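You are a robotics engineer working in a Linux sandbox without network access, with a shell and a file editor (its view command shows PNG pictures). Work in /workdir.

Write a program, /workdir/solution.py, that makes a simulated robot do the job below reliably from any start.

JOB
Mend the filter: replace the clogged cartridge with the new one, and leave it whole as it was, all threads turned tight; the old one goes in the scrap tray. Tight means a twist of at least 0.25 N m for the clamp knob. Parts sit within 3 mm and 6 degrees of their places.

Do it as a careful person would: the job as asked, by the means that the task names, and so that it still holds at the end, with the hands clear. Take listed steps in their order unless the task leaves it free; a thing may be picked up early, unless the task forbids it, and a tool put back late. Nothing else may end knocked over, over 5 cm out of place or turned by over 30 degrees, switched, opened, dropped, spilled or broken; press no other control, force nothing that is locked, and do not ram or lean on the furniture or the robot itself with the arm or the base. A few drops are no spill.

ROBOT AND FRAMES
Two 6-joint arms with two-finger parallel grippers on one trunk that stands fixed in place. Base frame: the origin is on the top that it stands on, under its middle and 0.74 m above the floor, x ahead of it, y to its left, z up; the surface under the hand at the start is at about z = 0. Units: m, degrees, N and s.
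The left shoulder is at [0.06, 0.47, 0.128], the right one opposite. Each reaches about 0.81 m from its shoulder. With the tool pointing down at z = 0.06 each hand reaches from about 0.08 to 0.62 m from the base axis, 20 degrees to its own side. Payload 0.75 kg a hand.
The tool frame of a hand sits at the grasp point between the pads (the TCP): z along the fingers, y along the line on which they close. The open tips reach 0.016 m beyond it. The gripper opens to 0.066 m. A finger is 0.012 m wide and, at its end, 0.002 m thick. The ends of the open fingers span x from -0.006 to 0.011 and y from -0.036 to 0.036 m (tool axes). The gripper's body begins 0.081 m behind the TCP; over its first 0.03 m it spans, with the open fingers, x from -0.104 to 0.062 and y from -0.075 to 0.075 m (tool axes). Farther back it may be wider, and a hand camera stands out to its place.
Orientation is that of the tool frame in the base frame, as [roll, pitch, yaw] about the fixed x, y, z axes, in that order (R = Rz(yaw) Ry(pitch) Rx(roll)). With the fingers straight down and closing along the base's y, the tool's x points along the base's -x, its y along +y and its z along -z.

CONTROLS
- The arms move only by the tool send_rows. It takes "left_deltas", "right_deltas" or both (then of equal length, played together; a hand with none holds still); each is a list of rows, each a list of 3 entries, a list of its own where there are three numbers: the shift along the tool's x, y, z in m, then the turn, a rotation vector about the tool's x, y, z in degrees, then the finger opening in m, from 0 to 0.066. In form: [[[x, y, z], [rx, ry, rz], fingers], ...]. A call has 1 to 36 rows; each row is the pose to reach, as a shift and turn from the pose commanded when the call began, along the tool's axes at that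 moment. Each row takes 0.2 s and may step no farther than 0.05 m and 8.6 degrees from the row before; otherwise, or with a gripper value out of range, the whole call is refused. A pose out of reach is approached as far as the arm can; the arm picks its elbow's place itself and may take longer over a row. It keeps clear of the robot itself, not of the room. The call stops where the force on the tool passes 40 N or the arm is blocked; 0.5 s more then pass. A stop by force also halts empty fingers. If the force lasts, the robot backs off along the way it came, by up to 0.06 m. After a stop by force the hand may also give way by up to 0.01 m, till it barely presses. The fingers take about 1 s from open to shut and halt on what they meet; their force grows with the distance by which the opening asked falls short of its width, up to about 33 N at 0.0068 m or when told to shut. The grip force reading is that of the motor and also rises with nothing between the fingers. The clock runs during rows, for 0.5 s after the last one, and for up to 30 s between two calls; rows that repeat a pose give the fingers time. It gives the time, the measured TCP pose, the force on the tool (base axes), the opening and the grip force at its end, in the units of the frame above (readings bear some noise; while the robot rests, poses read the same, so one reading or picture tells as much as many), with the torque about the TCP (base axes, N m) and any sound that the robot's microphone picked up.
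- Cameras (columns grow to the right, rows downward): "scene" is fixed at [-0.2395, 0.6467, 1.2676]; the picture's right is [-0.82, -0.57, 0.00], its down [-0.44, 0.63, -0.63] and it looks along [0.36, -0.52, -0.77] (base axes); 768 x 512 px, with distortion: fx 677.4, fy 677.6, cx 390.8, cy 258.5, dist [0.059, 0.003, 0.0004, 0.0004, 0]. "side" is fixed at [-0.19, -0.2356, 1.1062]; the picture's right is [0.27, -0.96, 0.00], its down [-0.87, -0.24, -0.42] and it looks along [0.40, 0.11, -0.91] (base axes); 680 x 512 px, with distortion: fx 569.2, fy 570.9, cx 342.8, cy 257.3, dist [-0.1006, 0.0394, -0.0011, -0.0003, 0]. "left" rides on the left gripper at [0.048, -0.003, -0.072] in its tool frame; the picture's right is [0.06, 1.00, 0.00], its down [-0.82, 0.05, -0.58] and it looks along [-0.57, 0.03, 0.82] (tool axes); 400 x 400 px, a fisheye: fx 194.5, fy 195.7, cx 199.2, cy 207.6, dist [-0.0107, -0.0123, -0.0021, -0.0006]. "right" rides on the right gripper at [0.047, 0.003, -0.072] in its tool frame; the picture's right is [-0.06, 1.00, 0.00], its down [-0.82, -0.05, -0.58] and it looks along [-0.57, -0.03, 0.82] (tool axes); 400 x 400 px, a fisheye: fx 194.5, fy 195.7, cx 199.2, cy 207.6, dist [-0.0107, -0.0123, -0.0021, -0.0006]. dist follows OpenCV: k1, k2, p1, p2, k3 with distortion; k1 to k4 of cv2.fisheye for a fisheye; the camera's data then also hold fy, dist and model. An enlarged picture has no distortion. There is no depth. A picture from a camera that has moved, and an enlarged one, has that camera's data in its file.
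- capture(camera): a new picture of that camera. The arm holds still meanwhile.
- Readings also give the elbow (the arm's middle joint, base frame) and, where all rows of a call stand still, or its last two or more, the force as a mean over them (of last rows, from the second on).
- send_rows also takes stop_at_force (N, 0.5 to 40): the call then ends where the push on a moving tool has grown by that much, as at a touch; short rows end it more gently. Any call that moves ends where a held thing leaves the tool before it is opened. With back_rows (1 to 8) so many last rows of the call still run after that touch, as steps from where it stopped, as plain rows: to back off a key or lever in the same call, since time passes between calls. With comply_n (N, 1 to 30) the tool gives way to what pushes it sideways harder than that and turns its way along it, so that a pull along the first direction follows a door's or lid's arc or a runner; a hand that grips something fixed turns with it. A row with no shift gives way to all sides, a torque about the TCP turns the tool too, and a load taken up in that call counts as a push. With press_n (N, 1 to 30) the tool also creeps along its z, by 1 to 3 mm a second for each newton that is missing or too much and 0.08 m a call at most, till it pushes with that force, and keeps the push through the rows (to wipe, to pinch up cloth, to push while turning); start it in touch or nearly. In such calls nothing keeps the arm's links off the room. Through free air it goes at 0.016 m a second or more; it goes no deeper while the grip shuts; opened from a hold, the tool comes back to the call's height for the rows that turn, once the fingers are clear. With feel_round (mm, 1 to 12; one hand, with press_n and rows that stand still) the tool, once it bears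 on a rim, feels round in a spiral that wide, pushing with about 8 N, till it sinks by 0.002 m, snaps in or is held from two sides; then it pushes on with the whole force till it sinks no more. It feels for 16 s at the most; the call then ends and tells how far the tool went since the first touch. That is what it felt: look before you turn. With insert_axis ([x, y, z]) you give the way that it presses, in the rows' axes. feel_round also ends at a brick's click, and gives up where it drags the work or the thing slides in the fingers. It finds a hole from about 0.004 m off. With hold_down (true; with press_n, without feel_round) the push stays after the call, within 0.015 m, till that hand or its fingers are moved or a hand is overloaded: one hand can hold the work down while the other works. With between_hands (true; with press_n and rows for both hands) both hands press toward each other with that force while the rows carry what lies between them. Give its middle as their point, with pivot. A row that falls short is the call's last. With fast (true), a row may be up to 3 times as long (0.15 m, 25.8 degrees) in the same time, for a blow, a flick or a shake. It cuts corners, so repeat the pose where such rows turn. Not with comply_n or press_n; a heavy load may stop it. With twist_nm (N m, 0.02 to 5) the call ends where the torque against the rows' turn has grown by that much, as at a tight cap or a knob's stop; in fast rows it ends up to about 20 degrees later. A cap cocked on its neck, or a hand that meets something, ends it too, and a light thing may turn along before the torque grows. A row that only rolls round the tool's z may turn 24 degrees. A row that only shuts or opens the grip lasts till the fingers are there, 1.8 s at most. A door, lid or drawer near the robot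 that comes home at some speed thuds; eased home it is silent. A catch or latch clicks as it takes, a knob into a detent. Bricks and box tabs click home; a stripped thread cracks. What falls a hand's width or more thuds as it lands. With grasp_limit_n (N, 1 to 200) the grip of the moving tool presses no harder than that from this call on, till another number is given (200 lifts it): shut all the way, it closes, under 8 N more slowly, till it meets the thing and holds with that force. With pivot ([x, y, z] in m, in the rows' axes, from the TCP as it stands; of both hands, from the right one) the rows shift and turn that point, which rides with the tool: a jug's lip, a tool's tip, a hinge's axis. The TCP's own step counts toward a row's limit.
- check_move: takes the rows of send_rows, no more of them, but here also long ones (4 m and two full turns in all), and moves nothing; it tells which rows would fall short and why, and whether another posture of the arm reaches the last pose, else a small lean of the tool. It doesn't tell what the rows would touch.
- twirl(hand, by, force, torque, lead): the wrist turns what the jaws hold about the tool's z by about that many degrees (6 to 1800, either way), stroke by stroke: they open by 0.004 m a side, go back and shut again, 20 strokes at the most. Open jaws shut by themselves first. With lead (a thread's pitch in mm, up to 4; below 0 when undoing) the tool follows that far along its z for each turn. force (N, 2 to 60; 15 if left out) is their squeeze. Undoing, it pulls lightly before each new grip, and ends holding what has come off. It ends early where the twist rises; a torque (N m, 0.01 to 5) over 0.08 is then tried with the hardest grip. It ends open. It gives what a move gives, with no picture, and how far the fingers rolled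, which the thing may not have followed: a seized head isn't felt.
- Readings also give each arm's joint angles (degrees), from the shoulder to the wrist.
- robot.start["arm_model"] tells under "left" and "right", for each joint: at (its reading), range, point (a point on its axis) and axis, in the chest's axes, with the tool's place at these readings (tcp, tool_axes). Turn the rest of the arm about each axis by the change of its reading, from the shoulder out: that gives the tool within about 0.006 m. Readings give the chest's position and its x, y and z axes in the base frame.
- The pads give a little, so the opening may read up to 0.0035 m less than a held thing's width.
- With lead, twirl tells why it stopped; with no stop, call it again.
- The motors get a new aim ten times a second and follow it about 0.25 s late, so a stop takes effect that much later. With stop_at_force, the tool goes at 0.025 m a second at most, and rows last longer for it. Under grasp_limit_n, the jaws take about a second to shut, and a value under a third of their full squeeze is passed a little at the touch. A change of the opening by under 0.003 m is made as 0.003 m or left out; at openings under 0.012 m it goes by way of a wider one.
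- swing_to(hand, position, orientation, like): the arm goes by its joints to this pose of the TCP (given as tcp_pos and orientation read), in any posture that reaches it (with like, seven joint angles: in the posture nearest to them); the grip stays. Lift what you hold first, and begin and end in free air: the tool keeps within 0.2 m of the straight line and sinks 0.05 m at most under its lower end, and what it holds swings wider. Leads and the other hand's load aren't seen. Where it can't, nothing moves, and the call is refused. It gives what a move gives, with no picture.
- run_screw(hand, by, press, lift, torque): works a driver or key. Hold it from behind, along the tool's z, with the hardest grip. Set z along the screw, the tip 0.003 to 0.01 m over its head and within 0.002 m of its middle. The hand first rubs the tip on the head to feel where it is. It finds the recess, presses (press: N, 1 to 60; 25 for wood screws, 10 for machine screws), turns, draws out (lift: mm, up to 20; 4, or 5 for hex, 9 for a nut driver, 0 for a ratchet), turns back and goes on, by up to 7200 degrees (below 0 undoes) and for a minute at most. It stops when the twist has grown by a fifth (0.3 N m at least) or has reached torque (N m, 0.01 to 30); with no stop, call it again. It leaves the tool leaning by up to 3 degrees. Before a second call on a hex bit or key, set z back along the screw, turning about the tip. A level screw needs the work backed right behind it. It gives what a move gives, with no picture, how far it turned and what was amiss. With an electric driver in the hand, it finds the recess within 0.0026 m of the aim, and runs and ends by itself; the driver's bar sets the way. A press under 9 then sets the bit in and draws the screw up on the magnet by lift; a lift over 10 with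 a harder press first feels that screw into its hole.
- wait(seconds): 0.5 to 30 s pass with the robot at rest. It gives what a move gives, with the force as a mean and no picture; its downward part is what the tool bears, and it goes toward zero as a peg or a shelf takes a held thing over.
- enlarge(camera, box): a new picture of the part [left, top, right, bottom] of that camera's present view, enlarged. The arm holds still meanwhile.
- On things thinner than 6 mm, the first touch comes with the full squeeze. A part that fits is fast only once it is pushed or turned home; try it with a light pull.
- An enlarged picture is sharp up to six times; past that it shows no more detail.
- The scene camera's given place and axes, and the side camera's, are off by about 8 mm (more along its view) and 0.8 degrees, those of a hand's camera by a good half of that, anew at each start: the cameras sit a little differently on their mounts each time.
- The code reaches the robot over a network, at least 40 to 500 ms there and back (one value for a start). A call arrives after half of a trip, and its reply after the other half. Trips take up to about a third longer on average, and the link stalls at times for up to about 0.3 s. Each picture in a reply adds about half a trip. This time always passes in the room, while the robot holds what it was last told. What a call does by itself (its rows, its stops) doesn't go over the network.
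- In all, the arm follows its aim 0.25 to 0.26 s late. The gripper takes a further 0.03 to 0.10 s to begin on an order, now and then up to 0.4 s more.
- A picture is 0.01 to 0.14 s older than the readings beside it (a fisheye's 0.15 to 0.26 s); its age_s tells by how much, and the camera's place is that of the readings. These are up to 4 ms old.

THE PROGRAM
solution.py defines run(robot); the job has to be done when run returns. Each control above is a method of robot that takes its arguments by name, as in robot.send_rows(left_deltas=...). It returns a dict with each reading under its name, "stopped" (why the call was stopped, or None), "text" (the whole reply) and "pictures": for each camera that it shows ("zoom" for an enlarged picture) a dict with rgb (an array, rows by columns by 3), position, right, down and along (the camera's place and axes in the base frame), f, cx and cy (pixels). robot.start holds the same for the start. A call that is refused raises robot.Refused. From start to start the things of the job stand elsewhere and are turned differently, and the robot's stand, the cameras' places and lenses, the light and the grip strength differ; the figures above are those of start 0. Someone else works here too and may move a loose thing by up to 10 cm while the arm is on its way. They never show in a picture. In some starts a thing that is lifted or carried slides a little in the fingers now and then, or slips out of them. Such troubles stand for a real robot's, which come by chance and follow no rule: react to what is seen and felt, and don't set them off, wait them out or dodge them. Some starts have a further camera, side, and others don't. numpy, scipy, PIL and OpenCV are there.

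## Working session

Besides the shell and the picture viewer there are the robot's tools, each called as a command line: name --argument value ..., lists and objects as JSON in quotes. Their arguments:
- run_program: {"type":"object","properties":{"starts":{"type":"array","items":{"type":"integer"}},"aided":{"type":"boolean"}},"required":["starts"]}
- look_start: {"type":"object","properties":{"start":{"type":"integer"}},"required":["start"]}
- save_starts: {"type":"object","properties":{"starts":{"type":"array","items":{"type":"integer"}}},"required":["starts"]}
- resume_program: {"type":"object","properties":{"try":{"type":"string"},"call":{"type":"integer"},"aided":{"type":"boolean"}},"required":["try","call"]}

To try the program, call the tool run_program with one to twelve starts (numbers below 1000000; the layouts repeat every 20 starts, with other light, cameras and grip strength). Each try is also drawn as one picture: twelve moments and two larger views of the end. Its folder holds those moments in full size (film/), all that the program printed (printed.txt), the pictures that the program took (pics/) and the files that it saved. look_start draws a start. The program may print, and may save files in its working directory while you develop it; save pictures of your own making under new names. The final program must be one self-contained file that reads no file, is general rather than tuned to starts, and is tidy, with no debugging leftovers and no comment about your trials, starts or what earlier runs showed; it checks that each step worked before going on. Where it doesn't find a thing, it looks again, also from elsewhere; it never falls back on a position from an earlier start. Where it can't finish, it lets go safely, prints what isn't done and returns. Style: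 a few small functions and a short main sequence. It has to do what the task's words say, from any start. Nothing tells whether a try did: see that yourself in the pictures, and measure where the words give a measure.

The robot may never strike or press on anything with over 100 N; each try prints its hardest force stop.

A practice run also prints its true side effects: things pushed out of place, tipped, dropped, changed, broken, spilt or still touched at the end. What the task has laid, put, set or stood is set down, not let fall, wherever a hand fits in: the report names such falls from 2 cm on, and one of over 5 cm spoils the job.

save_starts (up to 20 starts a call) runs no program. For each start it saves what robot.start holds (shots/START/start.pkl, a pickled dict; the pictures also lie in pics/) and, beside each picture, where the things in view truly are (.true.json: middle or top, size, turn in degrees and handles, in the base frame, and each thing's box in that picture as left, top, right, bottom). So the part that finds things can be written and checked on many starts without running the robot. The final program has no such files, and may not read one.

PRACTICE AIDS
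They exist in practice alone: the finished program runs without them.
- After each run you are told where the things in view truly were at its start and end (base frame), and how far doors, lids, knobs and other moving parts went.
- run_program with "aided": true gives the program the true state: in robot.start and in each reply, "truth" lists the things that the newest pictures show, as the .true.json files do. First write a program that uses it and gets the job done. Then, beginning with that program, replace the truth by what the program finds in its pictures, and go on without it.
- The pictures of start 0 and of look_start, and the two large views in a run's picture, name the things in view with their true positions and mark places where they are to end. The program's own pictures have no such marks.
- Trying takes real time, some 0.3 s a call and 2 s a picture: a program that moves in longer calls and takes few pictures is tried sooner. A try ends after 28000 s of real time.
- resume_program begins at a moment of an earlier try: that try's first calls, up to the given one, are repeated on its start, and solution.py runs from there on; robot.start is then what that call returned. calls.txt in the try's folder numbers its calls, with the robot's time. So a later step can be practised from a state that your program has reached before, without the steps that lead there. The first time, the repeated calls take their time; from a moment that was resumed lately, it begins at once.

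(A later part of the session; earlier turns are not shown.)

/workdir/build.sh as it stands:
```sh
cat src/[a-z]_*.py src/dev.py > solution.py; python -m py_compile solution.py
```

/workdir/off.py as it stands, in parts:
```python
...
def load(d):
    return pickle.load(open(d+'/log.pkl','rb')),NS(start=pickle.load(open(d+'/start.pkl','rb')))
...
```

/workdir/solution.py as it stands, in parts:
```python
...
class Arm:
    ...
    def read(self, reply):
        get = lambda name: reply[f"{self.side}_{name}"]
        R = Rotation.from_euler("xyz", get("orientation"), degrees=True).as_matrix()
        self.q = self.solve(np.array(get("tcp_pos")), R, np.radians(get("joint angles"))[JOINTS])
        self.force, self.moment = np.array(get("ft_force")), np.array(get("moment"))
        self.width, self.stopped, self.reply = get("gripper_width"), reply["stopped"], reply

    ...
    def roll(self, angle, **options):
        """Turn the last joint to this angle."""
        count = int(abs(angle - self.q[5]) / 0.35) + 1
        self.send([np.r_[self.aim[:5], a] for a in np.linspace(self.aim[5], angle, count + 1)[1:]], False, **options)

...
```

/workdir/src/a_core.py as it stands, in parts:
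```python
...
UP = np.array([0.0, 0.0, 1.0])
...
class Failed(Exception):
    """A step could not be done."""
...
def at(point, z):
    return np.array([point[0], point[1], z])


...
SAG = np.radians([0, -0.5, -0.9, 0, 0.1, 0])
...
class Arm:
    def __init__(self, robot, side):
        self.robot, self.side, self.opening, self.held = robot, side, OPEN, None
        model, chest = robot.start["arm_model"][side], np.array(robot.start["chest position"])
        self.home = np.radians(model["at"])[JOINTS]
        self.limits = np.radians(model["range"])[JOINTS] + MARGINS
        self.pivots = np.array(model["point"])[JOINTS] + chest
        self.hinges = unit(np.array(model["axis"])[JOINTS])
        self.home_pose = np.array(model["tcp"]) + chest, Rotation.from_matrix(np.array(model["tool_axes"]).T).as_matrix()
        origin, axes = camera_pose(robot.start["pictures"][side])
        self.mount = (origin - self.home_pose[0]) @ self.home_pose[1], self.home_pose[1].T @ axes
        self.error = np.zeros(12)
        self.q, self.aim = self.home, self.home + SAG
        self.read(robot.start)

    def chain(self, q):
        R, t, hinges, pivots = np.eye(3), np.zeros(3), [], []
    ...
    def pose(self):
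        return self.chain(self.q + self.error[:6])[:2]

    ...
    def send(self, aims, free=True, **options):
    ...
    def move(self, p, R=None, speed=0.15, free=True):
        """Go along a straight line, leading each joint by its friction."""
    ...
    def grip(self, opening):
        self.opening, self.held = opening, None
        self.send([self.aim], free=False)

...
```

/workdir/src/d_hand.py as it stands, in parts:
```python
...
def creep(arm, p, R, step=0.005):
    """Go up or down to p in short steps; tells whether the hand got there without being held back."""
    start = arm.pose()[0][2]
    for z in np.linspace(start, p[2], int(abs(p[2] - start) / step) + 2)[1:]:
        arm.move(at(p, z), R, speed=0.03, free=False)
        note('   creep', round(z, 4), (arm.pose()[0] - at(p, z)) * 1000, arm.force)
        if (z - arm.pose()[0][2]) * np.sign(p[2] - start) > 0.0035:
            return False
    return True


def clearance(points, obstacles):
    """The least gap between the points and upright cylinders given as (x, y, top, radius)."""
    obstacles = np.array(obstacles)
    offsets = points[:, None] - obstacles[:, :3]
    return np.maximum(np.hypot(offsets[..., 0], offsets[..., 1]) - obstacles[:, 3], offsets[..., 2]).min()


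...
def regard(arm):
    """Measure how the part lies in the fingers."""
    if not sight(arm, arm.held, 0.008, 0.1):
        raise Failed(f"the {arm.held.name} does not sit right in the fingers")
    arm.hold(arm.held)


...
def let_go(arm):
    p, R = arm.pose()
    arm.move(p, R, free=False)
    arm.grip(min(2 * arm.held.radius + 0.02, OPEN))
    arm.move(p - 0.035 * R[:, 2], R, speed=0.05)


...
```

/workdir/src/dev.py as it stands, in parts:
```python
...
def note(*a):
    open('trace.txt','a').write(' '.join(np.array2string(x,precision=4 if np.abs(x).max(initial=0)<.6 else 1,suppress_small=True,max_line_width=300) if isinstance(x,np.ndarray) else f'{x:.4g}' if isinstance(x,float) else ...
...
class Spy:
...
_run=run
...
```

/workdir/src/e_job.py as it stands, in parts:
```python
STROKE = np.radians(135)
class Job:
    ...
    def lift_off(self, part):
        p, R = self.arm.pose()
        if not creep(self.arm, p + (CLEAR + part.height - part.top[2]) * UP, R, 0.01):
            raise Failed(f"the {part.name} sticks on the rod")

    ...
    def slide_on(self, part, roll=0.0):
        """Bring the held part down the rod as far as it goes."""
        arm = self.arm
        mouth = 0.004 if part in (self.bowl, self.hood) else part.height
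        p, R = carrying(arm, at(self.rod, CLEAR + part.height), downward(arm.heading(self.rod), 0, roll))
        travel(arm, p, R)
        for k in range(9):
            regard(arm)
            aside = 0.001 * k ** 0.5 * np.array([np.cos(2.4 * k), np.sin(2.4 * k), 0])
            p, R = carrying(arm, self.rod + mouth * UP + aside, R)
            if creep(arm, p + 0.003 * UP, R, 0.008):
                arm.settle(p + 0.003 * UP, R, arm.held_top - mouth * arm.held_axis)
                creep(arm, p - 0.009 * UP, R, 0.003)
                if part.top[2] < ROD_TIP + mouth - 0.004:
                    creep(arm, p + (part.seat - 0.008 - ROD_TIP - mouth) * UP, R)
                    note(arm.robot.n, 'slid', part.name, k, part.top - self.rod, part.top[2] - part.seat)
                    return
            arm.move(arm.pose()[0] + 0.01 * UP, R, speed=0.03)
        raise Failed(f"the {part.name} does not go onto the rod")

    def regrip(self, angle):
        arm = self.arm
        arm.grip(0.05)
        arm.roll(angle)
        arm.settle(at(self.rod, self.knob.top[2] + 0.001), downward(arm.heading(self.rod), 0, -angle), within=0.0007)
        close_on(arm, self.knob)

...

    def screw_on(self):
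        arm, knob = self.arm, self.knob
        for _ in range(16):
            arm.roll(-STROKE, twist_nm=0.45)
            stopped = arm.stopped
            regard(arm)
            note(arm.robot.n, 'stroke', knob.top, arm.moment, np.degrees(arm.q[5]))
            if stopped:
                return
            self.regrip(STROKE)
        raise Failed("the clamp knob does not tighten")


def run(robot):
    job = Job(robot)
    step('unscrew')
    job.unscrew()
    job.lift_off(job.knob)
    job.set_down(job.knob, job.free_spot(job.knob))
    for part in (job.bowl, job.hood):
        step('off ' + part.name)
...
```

```bash
cd /workdir && grep -v creep runs/012_start1/trace.txt | cut -c1-200 | sed -n '11,200p' | sed 's/  */ /g'; tail -12 runs/012_start8/trace.txt | cut -c1-200
```

```text
24 #11 saw clamp knob [0.1855 0.1501 0.1537] moved [ 0.0659 -0.0921 -0.2766] tilt [ 0.4567 -0.0116] tool [-0.9 -0.4 30.6] 0.84 0.94 T[0.185, 0.15, 0.144] 0
cal 10 [0.1855 0.1502 0.154 ] 1.011 [ 0. -0. -0.1 -0.1 -0.1 -4.6] [4.4 0.8 1.8]
24 ===== unscrew
29 close clamp knob 0.0365
31 #12 saw clamp knob [0.1853 0.1505 0.1545] moved [-0.2858 0.0019 -0.2958] tilt [-0.5023 -0.1395] tool [-0. 0.3 1.3] 0.64 1.00 T[0.185, 0.15, 0.145] 0
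31 stroke [0.1853 0.1505 0.1545] [ 0.26 0.21 -0.12]
36 close clamp knob 0.0359
38 #13 saw clamp knob [0.1852 0.1501 0.1553] moved [-0.6 -0.2 0.1] tilt [-0.5668 -0.1773] tool [-0.2 0.4 -1.9] 0.63 1.00 T[0.185, 0.15, 0.146] 0
38 stroke [0.1852 0.1501 0.1553] [ 0.26 0.27 -0.11]
42 close clamp knob 0.0357
44 #14 saw clamp knob [0.1852 0.1503 0.1561] moved [-0.1212 0.1058 0.1799] tilt [-0.5413 -0.1807] tool [ 0.7 0.4 -0.3] 0.63 1.00 T[0.185, 0.15, 0.147] 0
44 stroke [0.1852 0.1503 0.1561] [-0.17 0.05 -0.15]
48 close clamp knob 0.0361
50 #15 saw clamp knob [0.1853 0.1506 0.1574] moved [-0.5126 -0.2818 0.356 ] tilt [-0.5301 -0.2104] tool [-0.0244 0.2687 -0.4219] 0.64 1.00 T[0.185, 0.15, 0.148] 0
50 stroke [0.1853 0.1506 0.1574] [ 0.11 0.17 -0.11]
54 close clamp knob 0.0365
56 #16 saw clamp knob [0.1851 0.1504 0.1582] moved [-0.9 0. 0.1] tilt [-0.7 -0.1] tool [-0.2 0.4 -0.9] 0.66 1.00 T[0.185, 0.15, 0.149] 0
56 stroke [0.1851 0.1504 0.1582] [ 0.08 0.27 -0.16]
60 close clamp knob 0.0367
62 #17 saw clamp knob [0.1852 0.1503 0.1591] moved [-0.7 -0.3 0.1] tilt [-0.5337 -0.0269] tool [ 0.3 0.3 -0.6] 0.66 1.00 T[0.185, 0.15, 0.15] 0
62 stroke [0.1852 0.1503 0.1591] [-0.28 0. -0.11]
66 close clamp knob 0.0367
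68 #18 saw clamp knob [0.1853 0.1503 0.1601] moved [-0.4576 -0.2111 0.1777] tilt [-0.4619 0.045 ] tool [ 0.1 0.3 -0.8] 0.65 1.00 T[0.185, 0.15, 0.15] 0
68 stroke [0.1853 0.1503 0.1601] [ 0.26 0.3 -0.12]
72 close clamp knob 0.0361
74 #19 saw clamp knob [0.1855 0.1503 0.1607] moved [-0.4401 0.0559 -0.128 ] tilt [-0.7 0. ] tool [-0.1 0.4 1.2] 0.64 1.00 T[0.185, 0.15, 0.151] 0
74 stroke [0.1855 0.1503 0.1607] [ 0.05 0.07 -0.07]
79 close clamp knob 0.0357
81 #20 saw clamp knob [0.1853 0.1503 0.1614] moved [-0.3457 0.0548 0.5034] tilt [-0.8 -0. ] tool [0.3 0.3 1.1] 0.63 0.99 T[0.185, 0.15, 0.152] 0
81 stroke [0.1853 0.1503 0.1614] [-0.13 0.04 -0.02]
best_pose 0.0176 [ 55.2 -9.4 144.8 -0.2 45.2 44.5]
91 #21 saw clamp knob [0.1879 0.2894 0.0586] moved [ 0.8 -0.1 -1. ] tilt [-1. 0.2] tool [-0.6 0.4 2.2] 0.65 0.84 T[0.186, 0.289, 0.05] 0
100 ===== off bowl
best_pose 0.0098 [ 68.5 0.4 109.6 0.1 70.3 4.5]
105 #22 saw bowl [0.1856 0.1501 0.1332] moved [ 0.2 -0.1 -0.8] tilt [0.2181 0.5633] tool [-0.3 0.6 40.3] 0.70 0.64 T[0.185, 0.15, 0.082] 0
110 close bowl 0.0569
best_pose 0.0196 [ 89.1 -12. 129.5 -0.5 63.2 5.3]
128 #23 saw bowl [0.065 0.21 0.1447] moved [ 0.5527 -0.0013 0.4487] tilt [-0.0098 -0.1387] tool [ 0.4 0.4 -8.5] 0.57 0.91 T[0.064, 0.21, 0.093] 1
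137 ===== off strainer hood
best_pose 0.0138 [ 68.5 2.2 112.5 0.1 65.5 4.5]
142 #24 saw strainer hood [0.1858 0.1501 0.1048] moved [ 0.3796 -0.0849 -0.2031] tilt [-0.2247 0.4248] tool [-1.7 -0.3 49.4] 0.46 0.95 T[0.185, 0.15, 0.092] 0
150 close strainer hood 0.0441
best_pose 0.0193 [114.3 8.4 122.1 -0.1 50.2 -10.7]
163 #25 saw strainer hood [-0.077 0.1674 0.0645] moved [-0.2318 -0.4494 -0.2422] tilt [ 0.3854 -0.0957] tool [ 0.3 0.2 -4.6] 0.74 0.87 T[-0.078, 0.167, 0.052] 0
172 ===== off old
best_pose 0.0198 [ 68.5 2.9 113.5 0.1 63.8 4.5]
177 #26 saw clogged cartridge [0.1848 0.1523 0.1053] moved [-0.6 2.1 3.3] tilt [-0.2 1. ] tool [ 2.3 -0.7 36.5] 0.50 0.68 T[0.185, 0.15, 0.066] 0
186 close clogged cartridge 0.037
best_pose 0.0196 [123. -16.8 141.8 -0.3 56.2 4.6]
203 #27 saw clogged cartridge [-0.057 0.2891 0.1114] moved [-0.9 -0.4 -2.1] tilt [-0.4843 -0.5311] tool [-1. 0.1 -8.9] 0.57 0.94 T[-0.058, 0.288, 0.075] 1
211 ===== on new cartridge
best_pose 0.0198 [71.1 41.8 57.9 0.1 80.5 4.5]
217 #28 saw new cartridge [ 0.2357 -0.0392 0.0742] moved [0.7 1.8 2.2] tilt [0. 0.6] tool [-1. 0.3 30.9] 0.89 0.91 T[0.235, -0.041, 0.036] 0
222 close new cartridge 0.0376
227 #29 saw new cartridge [0.186 0.1516 0.2425] moved [ 0.2 0.3 -1. ] tilt [-0.0836 -0.1104] tool [ 0.4 0.1 -9.4] 0.61 0.96 T[0.186, 0.151, 0.205] 1
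261 slid new cartridge 0 [-0. 0.0001 -0.0455] 0.001456
264 ===== on strainer hood
best_pose 0.0192 [114.2 8.3 122.5 0.1 49.5 4.5]
269 #30 saw strainer hood [-0.0753 0.1698 0.0255] moved [0.0789 0.4139 0.3631] tilt [0.357 0.4319] tool [ 3.8 -0. 48.7] 0.81 0.82 T[-0.076, 0.17, 0.014] 0
279 close strainer hood 0.0447
284 #31 saw strainer hood [0.1846 0.1512 0.1973] moved [-0.5 0.9 0.5] tilt [0.3045 0.2998] tool [-0.3 0.3 -3.9] 0.75 0.93 T[0.184, 0.151, 0.184] 1
305 slid strainer hood 0 [ 0.0005 -0.0011 -0.0448] -0.0008308
308 ===== on bowl
best_pose 0.0198 [ 88.9 -12.2 129.8 0.1 62.6 4.5]
313 #32 saw bowl [0.0652 0.2095 0.1032] moved [ 0.2844 0.4573 -0.3093] tilt [0.2794 0.1222] tool [-0.7 0.2 40.3] 0.75 0.89 T[0.064, 0.209, 0.052] 0
319 close bowl 0.0569
324 #33 saw bowl [0.1873 0.1479 0.2714] moved [ 0.9 -0.1 0.2] tilt [ 0.1884 -0.1211] tool [-0.5 0.4 -9.4] 0.58 0.94 T[0.187, 0.149, 0.22] 1
347 slid bowl 0 [-0.0001 -0.0002 -0.0153] -0.0003389
350 ===== on knob
best_pose 0.0182 [ 55. -9.4 145.2 0.1 44.5 34.5]
355 #34 saw clamp knob [0.1846 0.2902 0.0202] moved [-0.8 -0.1 1.6] tilt [0.148 0.1316] tool [-1.4 -2.6 38.4] 0.86 0.91 T[0.184, 0.29, 0.01] 0
368 close clamp knob 0.0367
373 #35 saw clamp knob [0.1845 0.1506 0.1878] moved [-0.3077 0.1983 -0.3166] tilt [ 0. -0.8] tool [0. 0.3 2. ] 0.65 1.00 T[0.184, 0.151, 0.178] 1
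384 slid clamp knob 0 [-0.0001 0. 0.0122] 0.007217
386 #36 saw clamp knob [0.1855 0.15 0.1602] moved [-0.1566 -0.103 0.4934] tilt [-0.1428 -0.4752] tool [-0.1 0.4 1.5] 0.65 1.00 T[0.185, 0.15, 0.151] 0
386 stroke [0.1855 0.15 0.1602] [0.36 0.02 0.11] -134.5
390 close clamp knob 0.0361
392 #37 saw clamp knob [0.1845 0.1503 0.158 ] moved [-1.2 0.3 -1.4] tilt [ 0.9 -0.9] tool [-1.5 0.4 2.1] 0.65 0.87 T[0.185, 0.15, 0.15] 0
392 stroke [0.1845 0.1503 0.158 ] [ 0.25 -0.12 0.15] -134.1
397 close clamp knob 0.0357
399 #38 saw clamp knob [0.185 0.1502 0.1576] moved [-0.3 1. 0.8] tilt [ 0.4 -0.8] tool [-0.3379 0.4046 0.0768] 0.63 0.86 T[0.185, 0.15, 0.149] 0
399 stroke [0.185 0.1502 0.1576] [-0.27 -0.11 0.08] -134.5
404 close clamp knob 0.0359
406 #39 saw clamp knob [0.1848 0.1503 0.1564] moved [-0.7 0.3 -0.1] tilt [ 0.5 -0.9] tool [-1. 0.2 -0.4] 0.61 0.83 T[0.185, 0.15, 0.148] 0
406 stroke [0.1848 0.1503 0.1564] [-0.08 -0.03 0.11] -134.3
411 close clamp knob 0.0365
413 #40 saw clamp knob [0.1854 0.1497 0.1565] moved [-0.2 0.5 0.7] tilt [-0. -0.7] tool [-0.2 0.2 -1. ] 0.60 0.97 T[0.185, 0.15, 0.147] 0
413 stroke [0.1854 0.1497 0.1565] [-0.09 -0.02 0.11] -134.5
421 close clamp knob 0.0367
423 #41 saw clamp knob [0.1852 0.1501 0.1553] moved [-0.7 0. -0.5] tilt [ 0.2 -0.7] tool [-0.0991 0.2876 -0.5393] 0.62 0.93 T[0.185, 0.15, 0.146] 0
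423 stroke [0.1852 0.1501 0.1553] [-0.16 0.13 0.13] -134.3
427 close clamp knob 0.0367
429 #42 saw clamp knob [0.1846 0.1503 0.1534] moved [-1.1 0.5 -0.9] tilt [ 1. -0.9] tool [-0.9 0.4 0.4] 0.61 0.81 T[0.185, 0.15, 0.145] 0
429 stroke [0.1846 0.1503 0.1534] [-0.03 0.01 0.06] -134.2
434 close clamp knob 0.0367
435 send_rows STOPPED stopped in row 14 (left hand): the torque grew by the amount asked; the commanded pose is now the measured one
436 #43 saw clamp knob [0.1852 0.1501 0.1534] moved [-0.2655 0.5966 0.4915] tilt [ 0.4 -0.7] tool [-0.7 0.4 0.3] 0.61 0.93 T[0.185, 0.15, 0.144] 0
436 stroke [0.1852 0.1501 0.1534] [ 0.25 -0.04 -0.26] -133.3
439 ===== done
94 #20 saw clamp knob [0.3255 0.2345 0.0612] moved [ 0.0009 -0.0322 -0.0351] tilt [0.4 0.6] tool [ 0.2  0.  -1.2] 0.63 1.00 T[0.334, 0.239, 0.052] 0
   creep 0.0243 [ 0.1513 -0.2829 -0.2761] [ 0.7 -0.2  3. ]
   creep 0.0213 [-0.3  0.1 -0.6] [ 0.9 -0.8  3. ]
   creep 0.0184 [-0.2036  0.1969  0.2859] [0.5 0.5 3. ]
   creep 0.0155 [ 0.6 -0.6  3.1] [-0.5  1.5 10.6]
   creep 0.0126 [ 0.9 -0.9  5.8] [-1.6  2.5 17.7]
103 ===== off bowl
best_pose 0.0098 [55.  21.5 79.8 -3.  77.  -1.4]
108 #21 saw bowl [0.3253 0.0959 0.1345] moved [-0.5388  0.4948  0.5125] tilt [-0.2074  0.2592] tool [-0.1  0.6 39.3] 0.65 0.78 T[0.335, 0.1, 0.082] 0
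112 close bowl 0.0562
   creep 0.1354 [ 0.6 -1.  -1.6] [ 0.3  1.7 -4.9]
   creep 0.1454 [ 0.8 -0.7 -4.1] [ 1.2 -0.8 -5.4]
```

```bash
cd /workdir && python - <<'E'
import re,pickle
out=''
for l in open('runs/012_start1/trace.txt'):
    if 'creep' in l:
        v=[float(x) for x in re.findall(r'-?\d+\.?\d*(?:e-?\d+)?',l)]
        out+=f"{v[0]*1e3:.0f}({v[1]:.1f},{v[2]:.1f},{v[3]:.1f}|{v[6]:.0f}) "
    elif '=====' in l: out+='\n'+l.strip()+': '
print(out)
C=pickle.load(open('runs/012_start1/calls.pkl','rb'))
print(C[434]['r']['text']); print([t for t in C[434]['r']['truth'] if 'knob' in t['name']])
E
ls runs/012_start1; tail -3 runs/012_start1/calls.txt | cut -c1-300
```

```text
24 ===== unscrew: 165(-0.2,0.4,-0.0|-6) 167(-0.6,0.3,-0.5|-5) 170(-0.1,0.2,0.6|-5) 172(-0.2,0.0,-0.7|-4) 175(-0.3,0.4,-0.3|-5) 183(-0.0,0.1,0.1|-5) 191(-0.4,0.7,-0.2|-6) 26(0.3,-0.1,-0.1|3) 24(0.0,0.2,0.2|3) 21(0.0,0.2,0.2|5) 18(-0.1,0.2,2.6|18) 16(0.0,0.1,5.3|31) 
100 ===== off bowl: 134(-0.1,-1.0,-1.3|-8) 144(-0.1,-0.7,0.1|-6) 153(0.5,0.0,-0.4|-6) 163(0.3,-0.5,-0.1|-6) 172(0.2,-0.7,-0.1|-6) 182(0.1,-0.5,0.2|-6) 191(0.4,0.4,0.4|-6) 200(0.1,-0.3,-0.3|-6) 210(0.3,-0.7,-0.7|-5) 219(0.4,-0.0,-0.7|-6) 228(0.2,-0.1,-0.5|-6) 238(0.2,-0.3,-0.7|-6) 247(0.0,0.4,0.5|-5) 257(-0.1,0.0,-0.1|-6) 266(-0.4,0.5,-0.5|-7) 100(-0.3,-0.3,-0.4|3) 98(0.3,-0.0,-0.2|2) 95(-0.5,-0.3,0.4|7) 92(-0.6,-0.6,3.2|14) 89(-0.6,-1.1,6.0|21) 
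137 ===== off strainer hood: 109(-0.0,0.5,-3.1|-6) 118(0.4,-0.5,-2.8|-6) 128(-0.2,0.6,-1.7|-6) 137(-0.3,0.6,-2.2|-7) 146(-0.0,0.2,-1.7|-6) 155(0.3,-0.0,-1.9|-6) 164(0.8,0.9,-1.3|-5) 174(1.0,0.7,-1.3|-5) 183(-0.1,0.5,-1.2|-5) 192(0.1,0.4,-1.8|-5) 26(0.7,-0.6,0.1|4) 23(-0.4,0.2,-1.3|2) 20(-0.6,0.0,0.9|8) 18(-0.4,0.1,3.2|14) 15(-0.7,-0.7,5.2|18) 
172 ===== off old: 104(0.4,-0.5,0.2|-5) 114(0.1,-0.3,0.5|-6) 124(-0.0,-0.2,0.1|-6) 133(0.3,0.5,0.8|-6) 143(-0.2,-0.2,-0.3|-6) 153(-0.1,0.2,-0.1|-7) 163(-0.3,0.2,-0.0|-6) 172(-0.2,0.0,0.6|-6) 182(-0.0,-0.1,0.5|-7) 192(-0.1,0.5,-0.2|-7) 202(-0.3,-0.0,0.1|-6) 212(-0.5,0.7,-0.3|-5) 221(-0.6,0.8,-1.8|-6) 231(-0.5,1.0,-1.0|-5) 68(-0.5,-0.7,0.3|-0) 65(-0.1,-0.5,-0.2|3) 62(-0.2,-0.6,1.6|12) 60(-0.4,-0.8,4.4|22) 
211 ===== on new cartridge: 227(0.3,0.3,1.1|4) 221(-1.2,-0.2,1.2|4) 215(-1.3,0.3,1.3|4) 210(-0.2,0.1,1.3|3) 208(-0.3,0.1,1.6|3) 205(-0.4,0.7,1.2|2) 203(-1.1,0.7,0.8|3) 198(-1.3,0.5,1.9|3) 194(-0.8,0.1,2.9|2) 188(-0.5,-0.2,2.3|4) 184(-0.1,0.5,1.7|2) 179(0.4,0.4,2.7|4) 174(-1.2,0.5,1.7|3) 169(0.0,0.3,2.2|3) 164(-0.5,0.2,1.7|3) 159(-0.6,0.5,2.2|3) 154(-0.7,0.2,2.7|3) 149(-0.5,0.6,2.6|4) 144(-0.5,0.1,2.0|3) 139(-0.5,0.7,2.4|4) 134(-0.5,0.1,2.2|3) 129(0.1,0.3,2.9|3) 124(-0.2,0.7,2.4|4) 119(-0.3,0.3,2.9|3) 114(-0.4,0.4,3.0|3) 109(-0.3,0.2,2.4|4) 104(-0.1,0.5,2.1|4) 99(-0.3,0.3,2.3|3) 94(-0.5,0.3,2.8|2) 90(-0.0,0.1,4.5|9) 
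264 ===== on strainer hood: 186(-0.3,-0.3,-1.0|2) 180(-0.5,-0.4,1.4|4) 173(-0.3,0.2,-0.2|3) 166(-0.1,-0.5,0.3|3) 159(-0.4,0.5,0.4|4) 152(-0.1,-0.0,0.9|3) 150(-0.2,0.2,0.4|3) 148(-0.1,0.3,-0.9|2) 145(-0.2,-0.2,0.7|4) 143(-0.1,0.1,0.3|3) 140(0.4,-0.6,0.9|3) 136(0.1,0.1,-0.2|2) 131(0.3,-0.8,0.9|4) 127(0.1,-0.4,-0.1|3) 122(-0.0,-0.1,0.8|3) 117(0.5,-1.0,-0.5|3) 112(0.5,-0.6,0.5|3) 107(0.1,-0.1,0.0|4) 103(0.3,-1.0,-0.1|3) 98(0.4,-0.9,2.7|10) 93(0.6,-1.1,7.2|17) 
308 ===== on bowl: 254(0.1,0.1,-0.5|4) 247(-0.2,1.4,0.3|4) 239(0.0,-0.0,-0.5|3) 231(-0.5,-0.0,-0.7|3) 224(-0.5,-0.1,0.1|3) 216(-0.4,-0.5,0.3|3) 208(-0.6,-0.1,-0.4|2) 200(-0.2,0.5,0.0|3) 193(0.1,0.2,-0.1|2) 185(-0.6,-0.2,0.4|2) 177(-0.5,0.7,0.2|4) 170(-1.0,0.8,0.7|3) 162(-0.7,0.6,-0.3|2) 154(-0.6,-0.0,-0.1|2) 147(-0.4,0.0,-0.2|3) 143(-0.2,-0.7,-0.2|3) 140(-0.1,0.7,-0.4|2) 138(0.3,0.2,0.2|3) 135(-0.2,0.4,0.5|3) 130(-0.1,-0.4,0.3|3) 126(-0.4,-0.1,0.4|4) 121(-0.1,-0.1,3.1|12) 117(-0.0,-0.4,7.7|19) 
350 ===== on knob: 182(0.4,0.9,-0.5|0) 174(0.2,1.2,-1.9|3) 171(0.1,-0.6,1.2|3) 168(0.2,-0.5,0.0|2) 165(0.0,-0.5,0.6|3) 162(-0.1,0.1,1.3|10) 160(-0.1,0.1,3.7|13) 
439 ===== done: 
time_s: 621.7
left_tcp_pos: [0.1857, 0.1506, 0.1531]
left_orientation: [-179.6, 0.1, -22.0]
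left_ft_force: [1.3, -1.1, 0.3]
left_moment: [0.25, -0.04, -0.26]
left_gripper_width: 0.0359
left_finger_force: 32.8
left_joint angles: [68.7, -1.0, 0.0, 105.7, -0.2, 75.6, -133.3]
left_elbow: [0.08, 0.419, 0.4291]
right_tcp_pos: [0.2999, -0.4705, 0.3237]
right_orientation: [-179.9, -1.1, -179.7]
right_ft_force: [-1.7, 0.4, -1.3]
right_moment: [0.04, -0.07, 0.0]
right_gripper_width: 0.0659
right_finger_force: 0.1
right_joint angles: [0.0, -19.0, 0.0, 91.1, -0.1, 109.1, -0.4]
right_elbow: [0.018, -0.47, 0.431]
left joints allow a turn about the tool's z of: [40.0, -300.0]
chest position: [-0.0001, -0.0002, 0.128]
chest axes: [[1.0, 0.0, 0.0], [0.0, 1.0, 0.0], [0.0, 0.0, 1.0]]
stopped in row 14 (left hand): the torque grew by the amount asked; the commanded pose is now the measured one
[{'name': 'clamp knob', 'centre': [0.185, 0.15, 0.144], 'size': [0.038, 0.038, 0.02], 'yaw': 141.0, 'tilt': 0, 'foot_top_z': [0.134, 0.154]}]
calls.pkl
calls.txt
film
film.png
log.pkl
pics
printed.txt
solution.py
start.pkl
trace.txt
437 623.0 s send_rows
438 624.1 s send_rows
439 625.8 s send_rows
```

View /workdir/runs/012_start1/film.png

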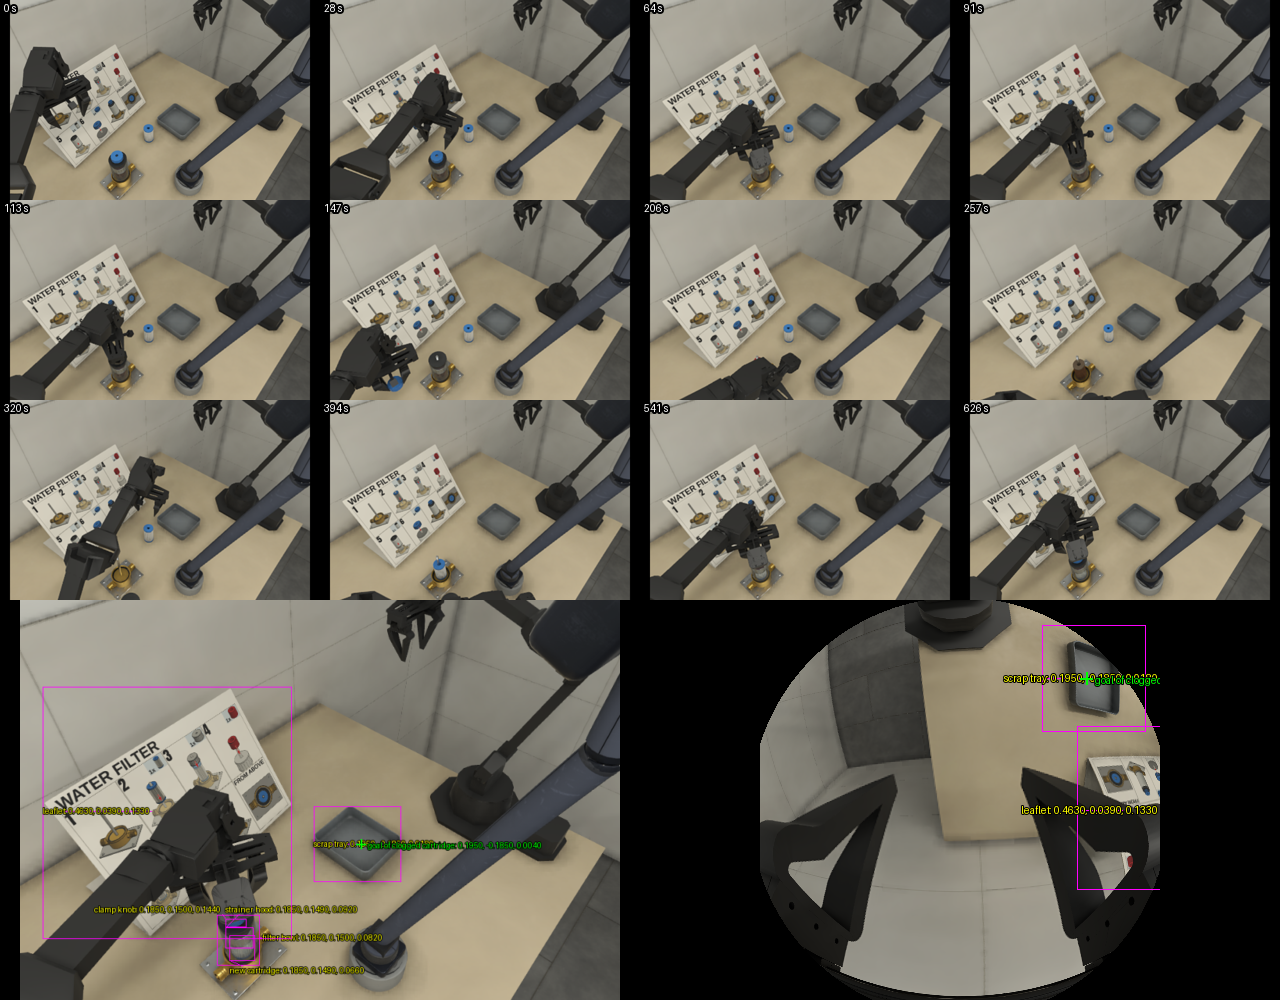

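```bash
cd /workdir && cat > t2.py <<'E'

def run(robot):
    A=Arm(robot,'left'); A.opening=0; out=''
    A.roll(np.radians(60))
    for a in range(50,-170,-10):
        A.roll(np.radians(a)); out+=f"{a}:{np.degrees(A.q[5]):.1f},{A.moment[2]},{TRUTH['clamp knob']['yaw']:.0f} "
    for a in range(-158,-130,2):
        A.roll(np.radians(a)); out+=f"{a}:{np.degrees(A.q[5]):.1f},{A.moment[2]},{TRUTH['clamp knob']['yaw']:.0f} "
    print(out)
E
cat src/[a-c]_*.py t2.py src/dev.py > solution.py
```

```text
(no output)
```

resume_program --try "012_start1" --call 434 --aided true

```text
start 1: the program ran to its end; ended at 618 s after 0 calls; force stops 0; side effects: filter knob is still touched; picture: runs/013_start1/film.png
truly, at the start (base frame, m): new cartridge middle [0.235, -0.041, 0.036], turned -127.0 degrees; strainer hood middle [0.185, 0.15, 0.092], turned -90.0 degrees; filter bowl middle [0.185, 0.15, 0.082], turned -90.0 degrees; clamp knob middle [0.185, 0.15, 0.144], turned -90.0 degrees; clogged cartridge middle [0.185, 0.15, 0.066], turned -90.0 degrees; scrap tray top [0.195, -0.185, 0.004], turned -90.0 degrees; leaflet middle [0.463, 0.039, 0.133], turned -84.0 degrees; scrap tray middle [0.195, -0.185, 0.018], turned -90.0 degrees
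truly, at the end (base frame, m): new cartridge middle [0.185, 0.149, 0.066], turned -123.0 degrees; strainer hood middle [0.185, 0.149, 0.092], turned -105.0 degrees; filter bowl middle [0.185, 0.15, 0.082], turned -91.0 degrees; clamp knob middle [0.185, 0.15, 0.145], turned 31.0 degrees; clogged cartridge middle [-0.057, 0.288, 0.036], turned -143.0 degrees; scrap tray top [0.195, -0.185, 0.004], turned -90.0 degrees; leaflet middle [0.463, 0.039, 0.133], turned -84.0 degrees; scrap tray middle [0.195, -0.185, 0.018], turned -90.0 degrees
0  Traceback (most recent call last):
  File "solution.py", line 449, in run
    try: _run(Spy(robot))
         ~~~~^^^^^^^^^^^^
  File "solution.py", line 408, in run
    A=Arm(robot,'left'); A.opening=0; out=''
  File "solution.py", line 110, in __init__
    origin, axes = camera_pose(robot.start["pictures"][side])
                               ~~~~~~~~~~~~~~~~~~~~~~~^^^^^^
KeyError: 'left'
```

```bash
cd /workdir && python - <<'E'
s=open('src/dev.py').read()
s=s.replace("    try: _run(Spy(robot))","""    for c in ('left','right','scene'):
        if c not in robot.start['pictures']: robot.start['pictures'][c]=robot.capture(camera=c)['pictures'][c]
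    try: _run(Spy(robot))""")
open('src/dev.py','w').write(s)
E
cat src/[a-c]_*.py t2.py src/dev.py > solution.py
```

```text
(no output)
```

resume_program --try "012_start1" --call 434 --aided true

```text
start 1: the program ran to its end; ended at 685 s after 40 calls; force stops 0; side effects: filter knob is still touched; picture: runs/014_start1/film.png
truly, at the start (base frame, m): new cartridge middle [0.235, -0.041, 0.036], turned -127.0 degrees; strainer hood middle [0.185, 0.15, 0.092], turned -90.0 degrees; filter bowl middle [0.185, 0.15, 0.082], turned -90.0 degrees; clamp knob middle [0.185, 0.15, 0.144], turned -90.0 degrees; clogged cartridge middle [0.185, 0.15, 0.066], turned -90.0 degrees; scrap tray top [0.195, -0.185, 0.004], turned -90.0 degrees; leaflet middle [0.463, 0.039, 0.133], turned -84.0 degrees; scrap tray middle [0.195, -0.185, 0.018], turned -90.0 degrees
truly, at the end (base frame, m): new cartridge middle [0.185, 0.149, 0.066], turned -123.0 degrees; strainer hood middle [0.185, 0.149, 0.092], turned -105.0 degrees; filter bowl middle [0.185, 0.15, 0.082], turned -91.0 degrees; clamp knob middle [0.185, 0.15, 0.144], turned -151.0 degrees; clogged cartridge middle [-0.057, 0.288, 0.036], turned -143.0 degrees; scrap tray top [0.195, -0.185, 0.004], turned -90.0 degrees; leaflet middle [0.463, 0.039, 0.133], turned -84.0 degrees; scrap tray middle [0.195, -0.185, 0.018], turned -90.0 degrees
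50:141.4,0.12,33 40:131.4,0.12,22 30:121.5,0.15,13 20:111.5,0.09,3 10:101.6,0.13,-7 0:91.5,0.16,-17 -10:81.5,0.14,-27 -20:71.6,0.16,-37 -30:61.5,0.12,-48 -40:51.7,0.14,-57 -50:41.8,0.16,-67 -60:31.6,0.15,-77 -70:21.8,0.17,-87 -80:11.8,0.16,-97 -90:1.7,0.17,-108 -100:-8.4,0.15,-118 -110:-19.1,0.13,-128 -120:-28.3,0.16,-138 -130:-38.8,0.11,-148 -140:-48.7,0.11,-158 -150:-58.3,0.16,-168 -160:-68.4,0.16,-178 -158:-68.0,-0.17,-177 -156:-65.1,-0.15,-174 -154:-63.4,-0.15,-173 -152:-61.8,-0.15,-171 -150:-59.8,-0.18,-169 -148:-57.8,-0.17,-167 -146:-55.5,-0.18,-165 -144:-53.5,-0.19,-163 -142:-51.8,-0.14,-161 -140:-49.8,-0.15,-159 -138:-47.8,-0.14,-157 -136:-45.3,-0.12,-155 -134:-43.2,-0.1,-153 -132:-41.5,-0.14,-151
```

```bash
cd /workdir && python - <<'E'
s=open('src/a_core.py').read()
s=s.replace("""        self.q, self.aim = self.home, self.home + SAG
        self.read(robot.start)
""","""        self.read(robot.start)
        self.aim = self.q + SAG
""")
open('src/a_core.py','w').write(s)
E
cat > t2.py <<'E'

def run(robot):
    A=Arm(robot,'left'); A.opening=0; out=''
    A.roll(np.radians(-70)); A.grip(.05); A.roll(np.radians(100)); A.send([A.aim]); A.grip(0)
    for a in range(97,0,-3):
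        A.roll(np.radians(a)); out+=f"{a}:{np.degrees(A.q[5]):.1f},{A.moment[2]},{TRUTH['clamp knob']['yaw']:.0f} "
    for a in range(-5,-170,-10):
        A.roll(np.radians(a)); out+=f"{a}:{np.degrees(A.q[5]):.1f},{A.moment[2]},{TRUTH['clamp knob']['yaw']:.0f} "
        print(out,end=''); out=''
E
cat src/[a-c]_*.py t2.py src/dev.py > solution.py
```

```text
(no output)
```

resume_program --try "012_start1" --call 434 --aided true

```text
start 1: the program ran to its end; ended at 660 s after 46 calls; force stops 1, the hardest at 43 N; side effects: filter knob is still touched; picture: runs/015_start1/film.png
truly, at the start (base frame, m): new cartridge middle [0.235, -0.041, 0.036], turned -127.0 degrees; strainer hood middle [0.185, 0.15, 0.092], turned -90.0 degrees; filter bowl middle [0.185, 0.15, 0.082], turned -90.0 degrees; clamp knob middle [0.185, 0.15, 0.144], turned -90.0 degrees; clogged cartridge middle [0.185, 0.15, 0.066], turned -90.0 degrees; scrap tray top [0.195, -0.185, 0.004], turned -90.0 degrees; leaflet middle [0.463, 0.039, 0.133], turned -84.0 degrees; scrap tray middle [0.195, -0.185, 0.018], turned -90.0 degrees
truly, at the end (base frame, m): new cartridge middle [0.185, 0.149, 0.066], turned -123.0 degrees; strainer hood middle [0.185, 0.149, 0.092], turned -105.0 degrees; filter bowl middle [0.185, 0.15, 0.082], turned -91.0 degrees; clamp knob middle [0.185, 0.15, 0.144], turned 132.0 degrees; clogged cartridge middle [-0.057, 0.288, 0.036], turned -143.0 degrees; scrap tray top [0.195, -0.185, 0.004], turned -90.0 degrees; leaflet middle [0.463, 0.039, 0.133], turned -84.0 degrees; scrap tray middle [0.195, -0.185, 0.018], turned -90.0 degrees
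97:97.4,0.11,179 94:94.4,0.11,176 91:91.8,0.13,173 88:88.7,0.11,170 85:85.4,0.05,167 82:82.4,0.15,164 79:79.7,0.14,161 76:76.6,0.15,158 73:73.5,0.23,155 70:71.1,0.33,153 67:68.0,0.42,150 64:65.2,0.31,150 61:62.2,0.4,150 58:59.2,0.48,149 55:56.2,0.52,147 52:53.5,0.6,145 49:50.7,0.7,143 46:47.7,0.76,142 43:45.0,0.88,140 40:42.2,0.91,138 37:38.7,0.8,137 34:35.8,0.76,137 31:32.6,0.76,137 28:29.5,0.63,137 25:26.3,0.51,137 22:23.4,0.71,137 19:20.8,0.79,137 16:17.9,0.87,137 13:14.3,0.67,136 10:11.6,0.64,136 7:7.9,0.34,136 4:5.5,0.71,136 1:3.0,0.84,136 -5:-3.6,0.46,135 -15:-14.1,0.12,132 -25:-23.8,0.48,132 -35:-34.8,0.02,132 43  FAILED stopped in row 1 (left hand): the force on the tool passed its limit at 43 N (the readings are from after the stop); the commanded pose is now the measured one
```

```bash
cd /workdir
python - <<'E'
s=open('src/d_hand.py').read()
a=s.index("    start = arm.pose()[0][2]"); b=s.index("def clearance")
s=s[:a]+'''    now = arm.pose()[0][2]
    way = np.sign(p[2] - now)
    for z in np.linspace(now, p[2], int(abs(p[2] - now) / step) + 2)[1:]:
        arm.move(at(p, z), R, speed=0.04, free=False)
        now, before = arm.pose()[0][2], now
        note('   creep', round(z, 4), (arm.pose()[0] - at(p, z)) * 1000, arm.force)
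        if way * (z - now) > (0.003 if way * (now - before) < 0.3 * step else 0.007):
            return False
    return True


'''+s[b:]
s=s.replace("    arm.move(p, R, free=False)\n","    arm.send([arm.q + SAG], free=False)\n")
open('src/d_hand.py','w').write(s)
s=open('src/e_job.py').read()
s=s.replace("* UP, R, 0.01):","* UP, R, 0.007):").replace("R, 0.008):","R, 0.007):").replace("part.seat - 0.008","part.seat - 0.015")
a=s.index("    def screw_on"); b=s.index("def run(")
s=s[:a]+'''    def screw_on(self):
        arm, knob, idle = self.arm, self.knob, []
        for _ in range(16):
            arm.roll(-STROKE, twist_nm=0.25)
            if arm.stopped:
                for _ in range(10):
                    arm.roll(arm.aim[5] - 0.05)
                    note('  twist', arm.moment[2], TRUTH.get('clamp knob', {}).get('yaw'))
                    if arm.moment[2] > np.median(idle or 0.2) + 0.42:
                        regard(arm)
                        return
            else:
                idle.append(arm.moment[2])
            regard(arm)
            note(arm.robot.n, 'stroke', knob.top, arm.moment, np.degrees(arm.q[5]))
            self.regrip(STROKE)
        raise Failed("the clamp knob does not tighten")


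'''+s[b:]
open('src/e_job.py','w').write(s)
E
sh build.sh
```

```text
(no output)
```

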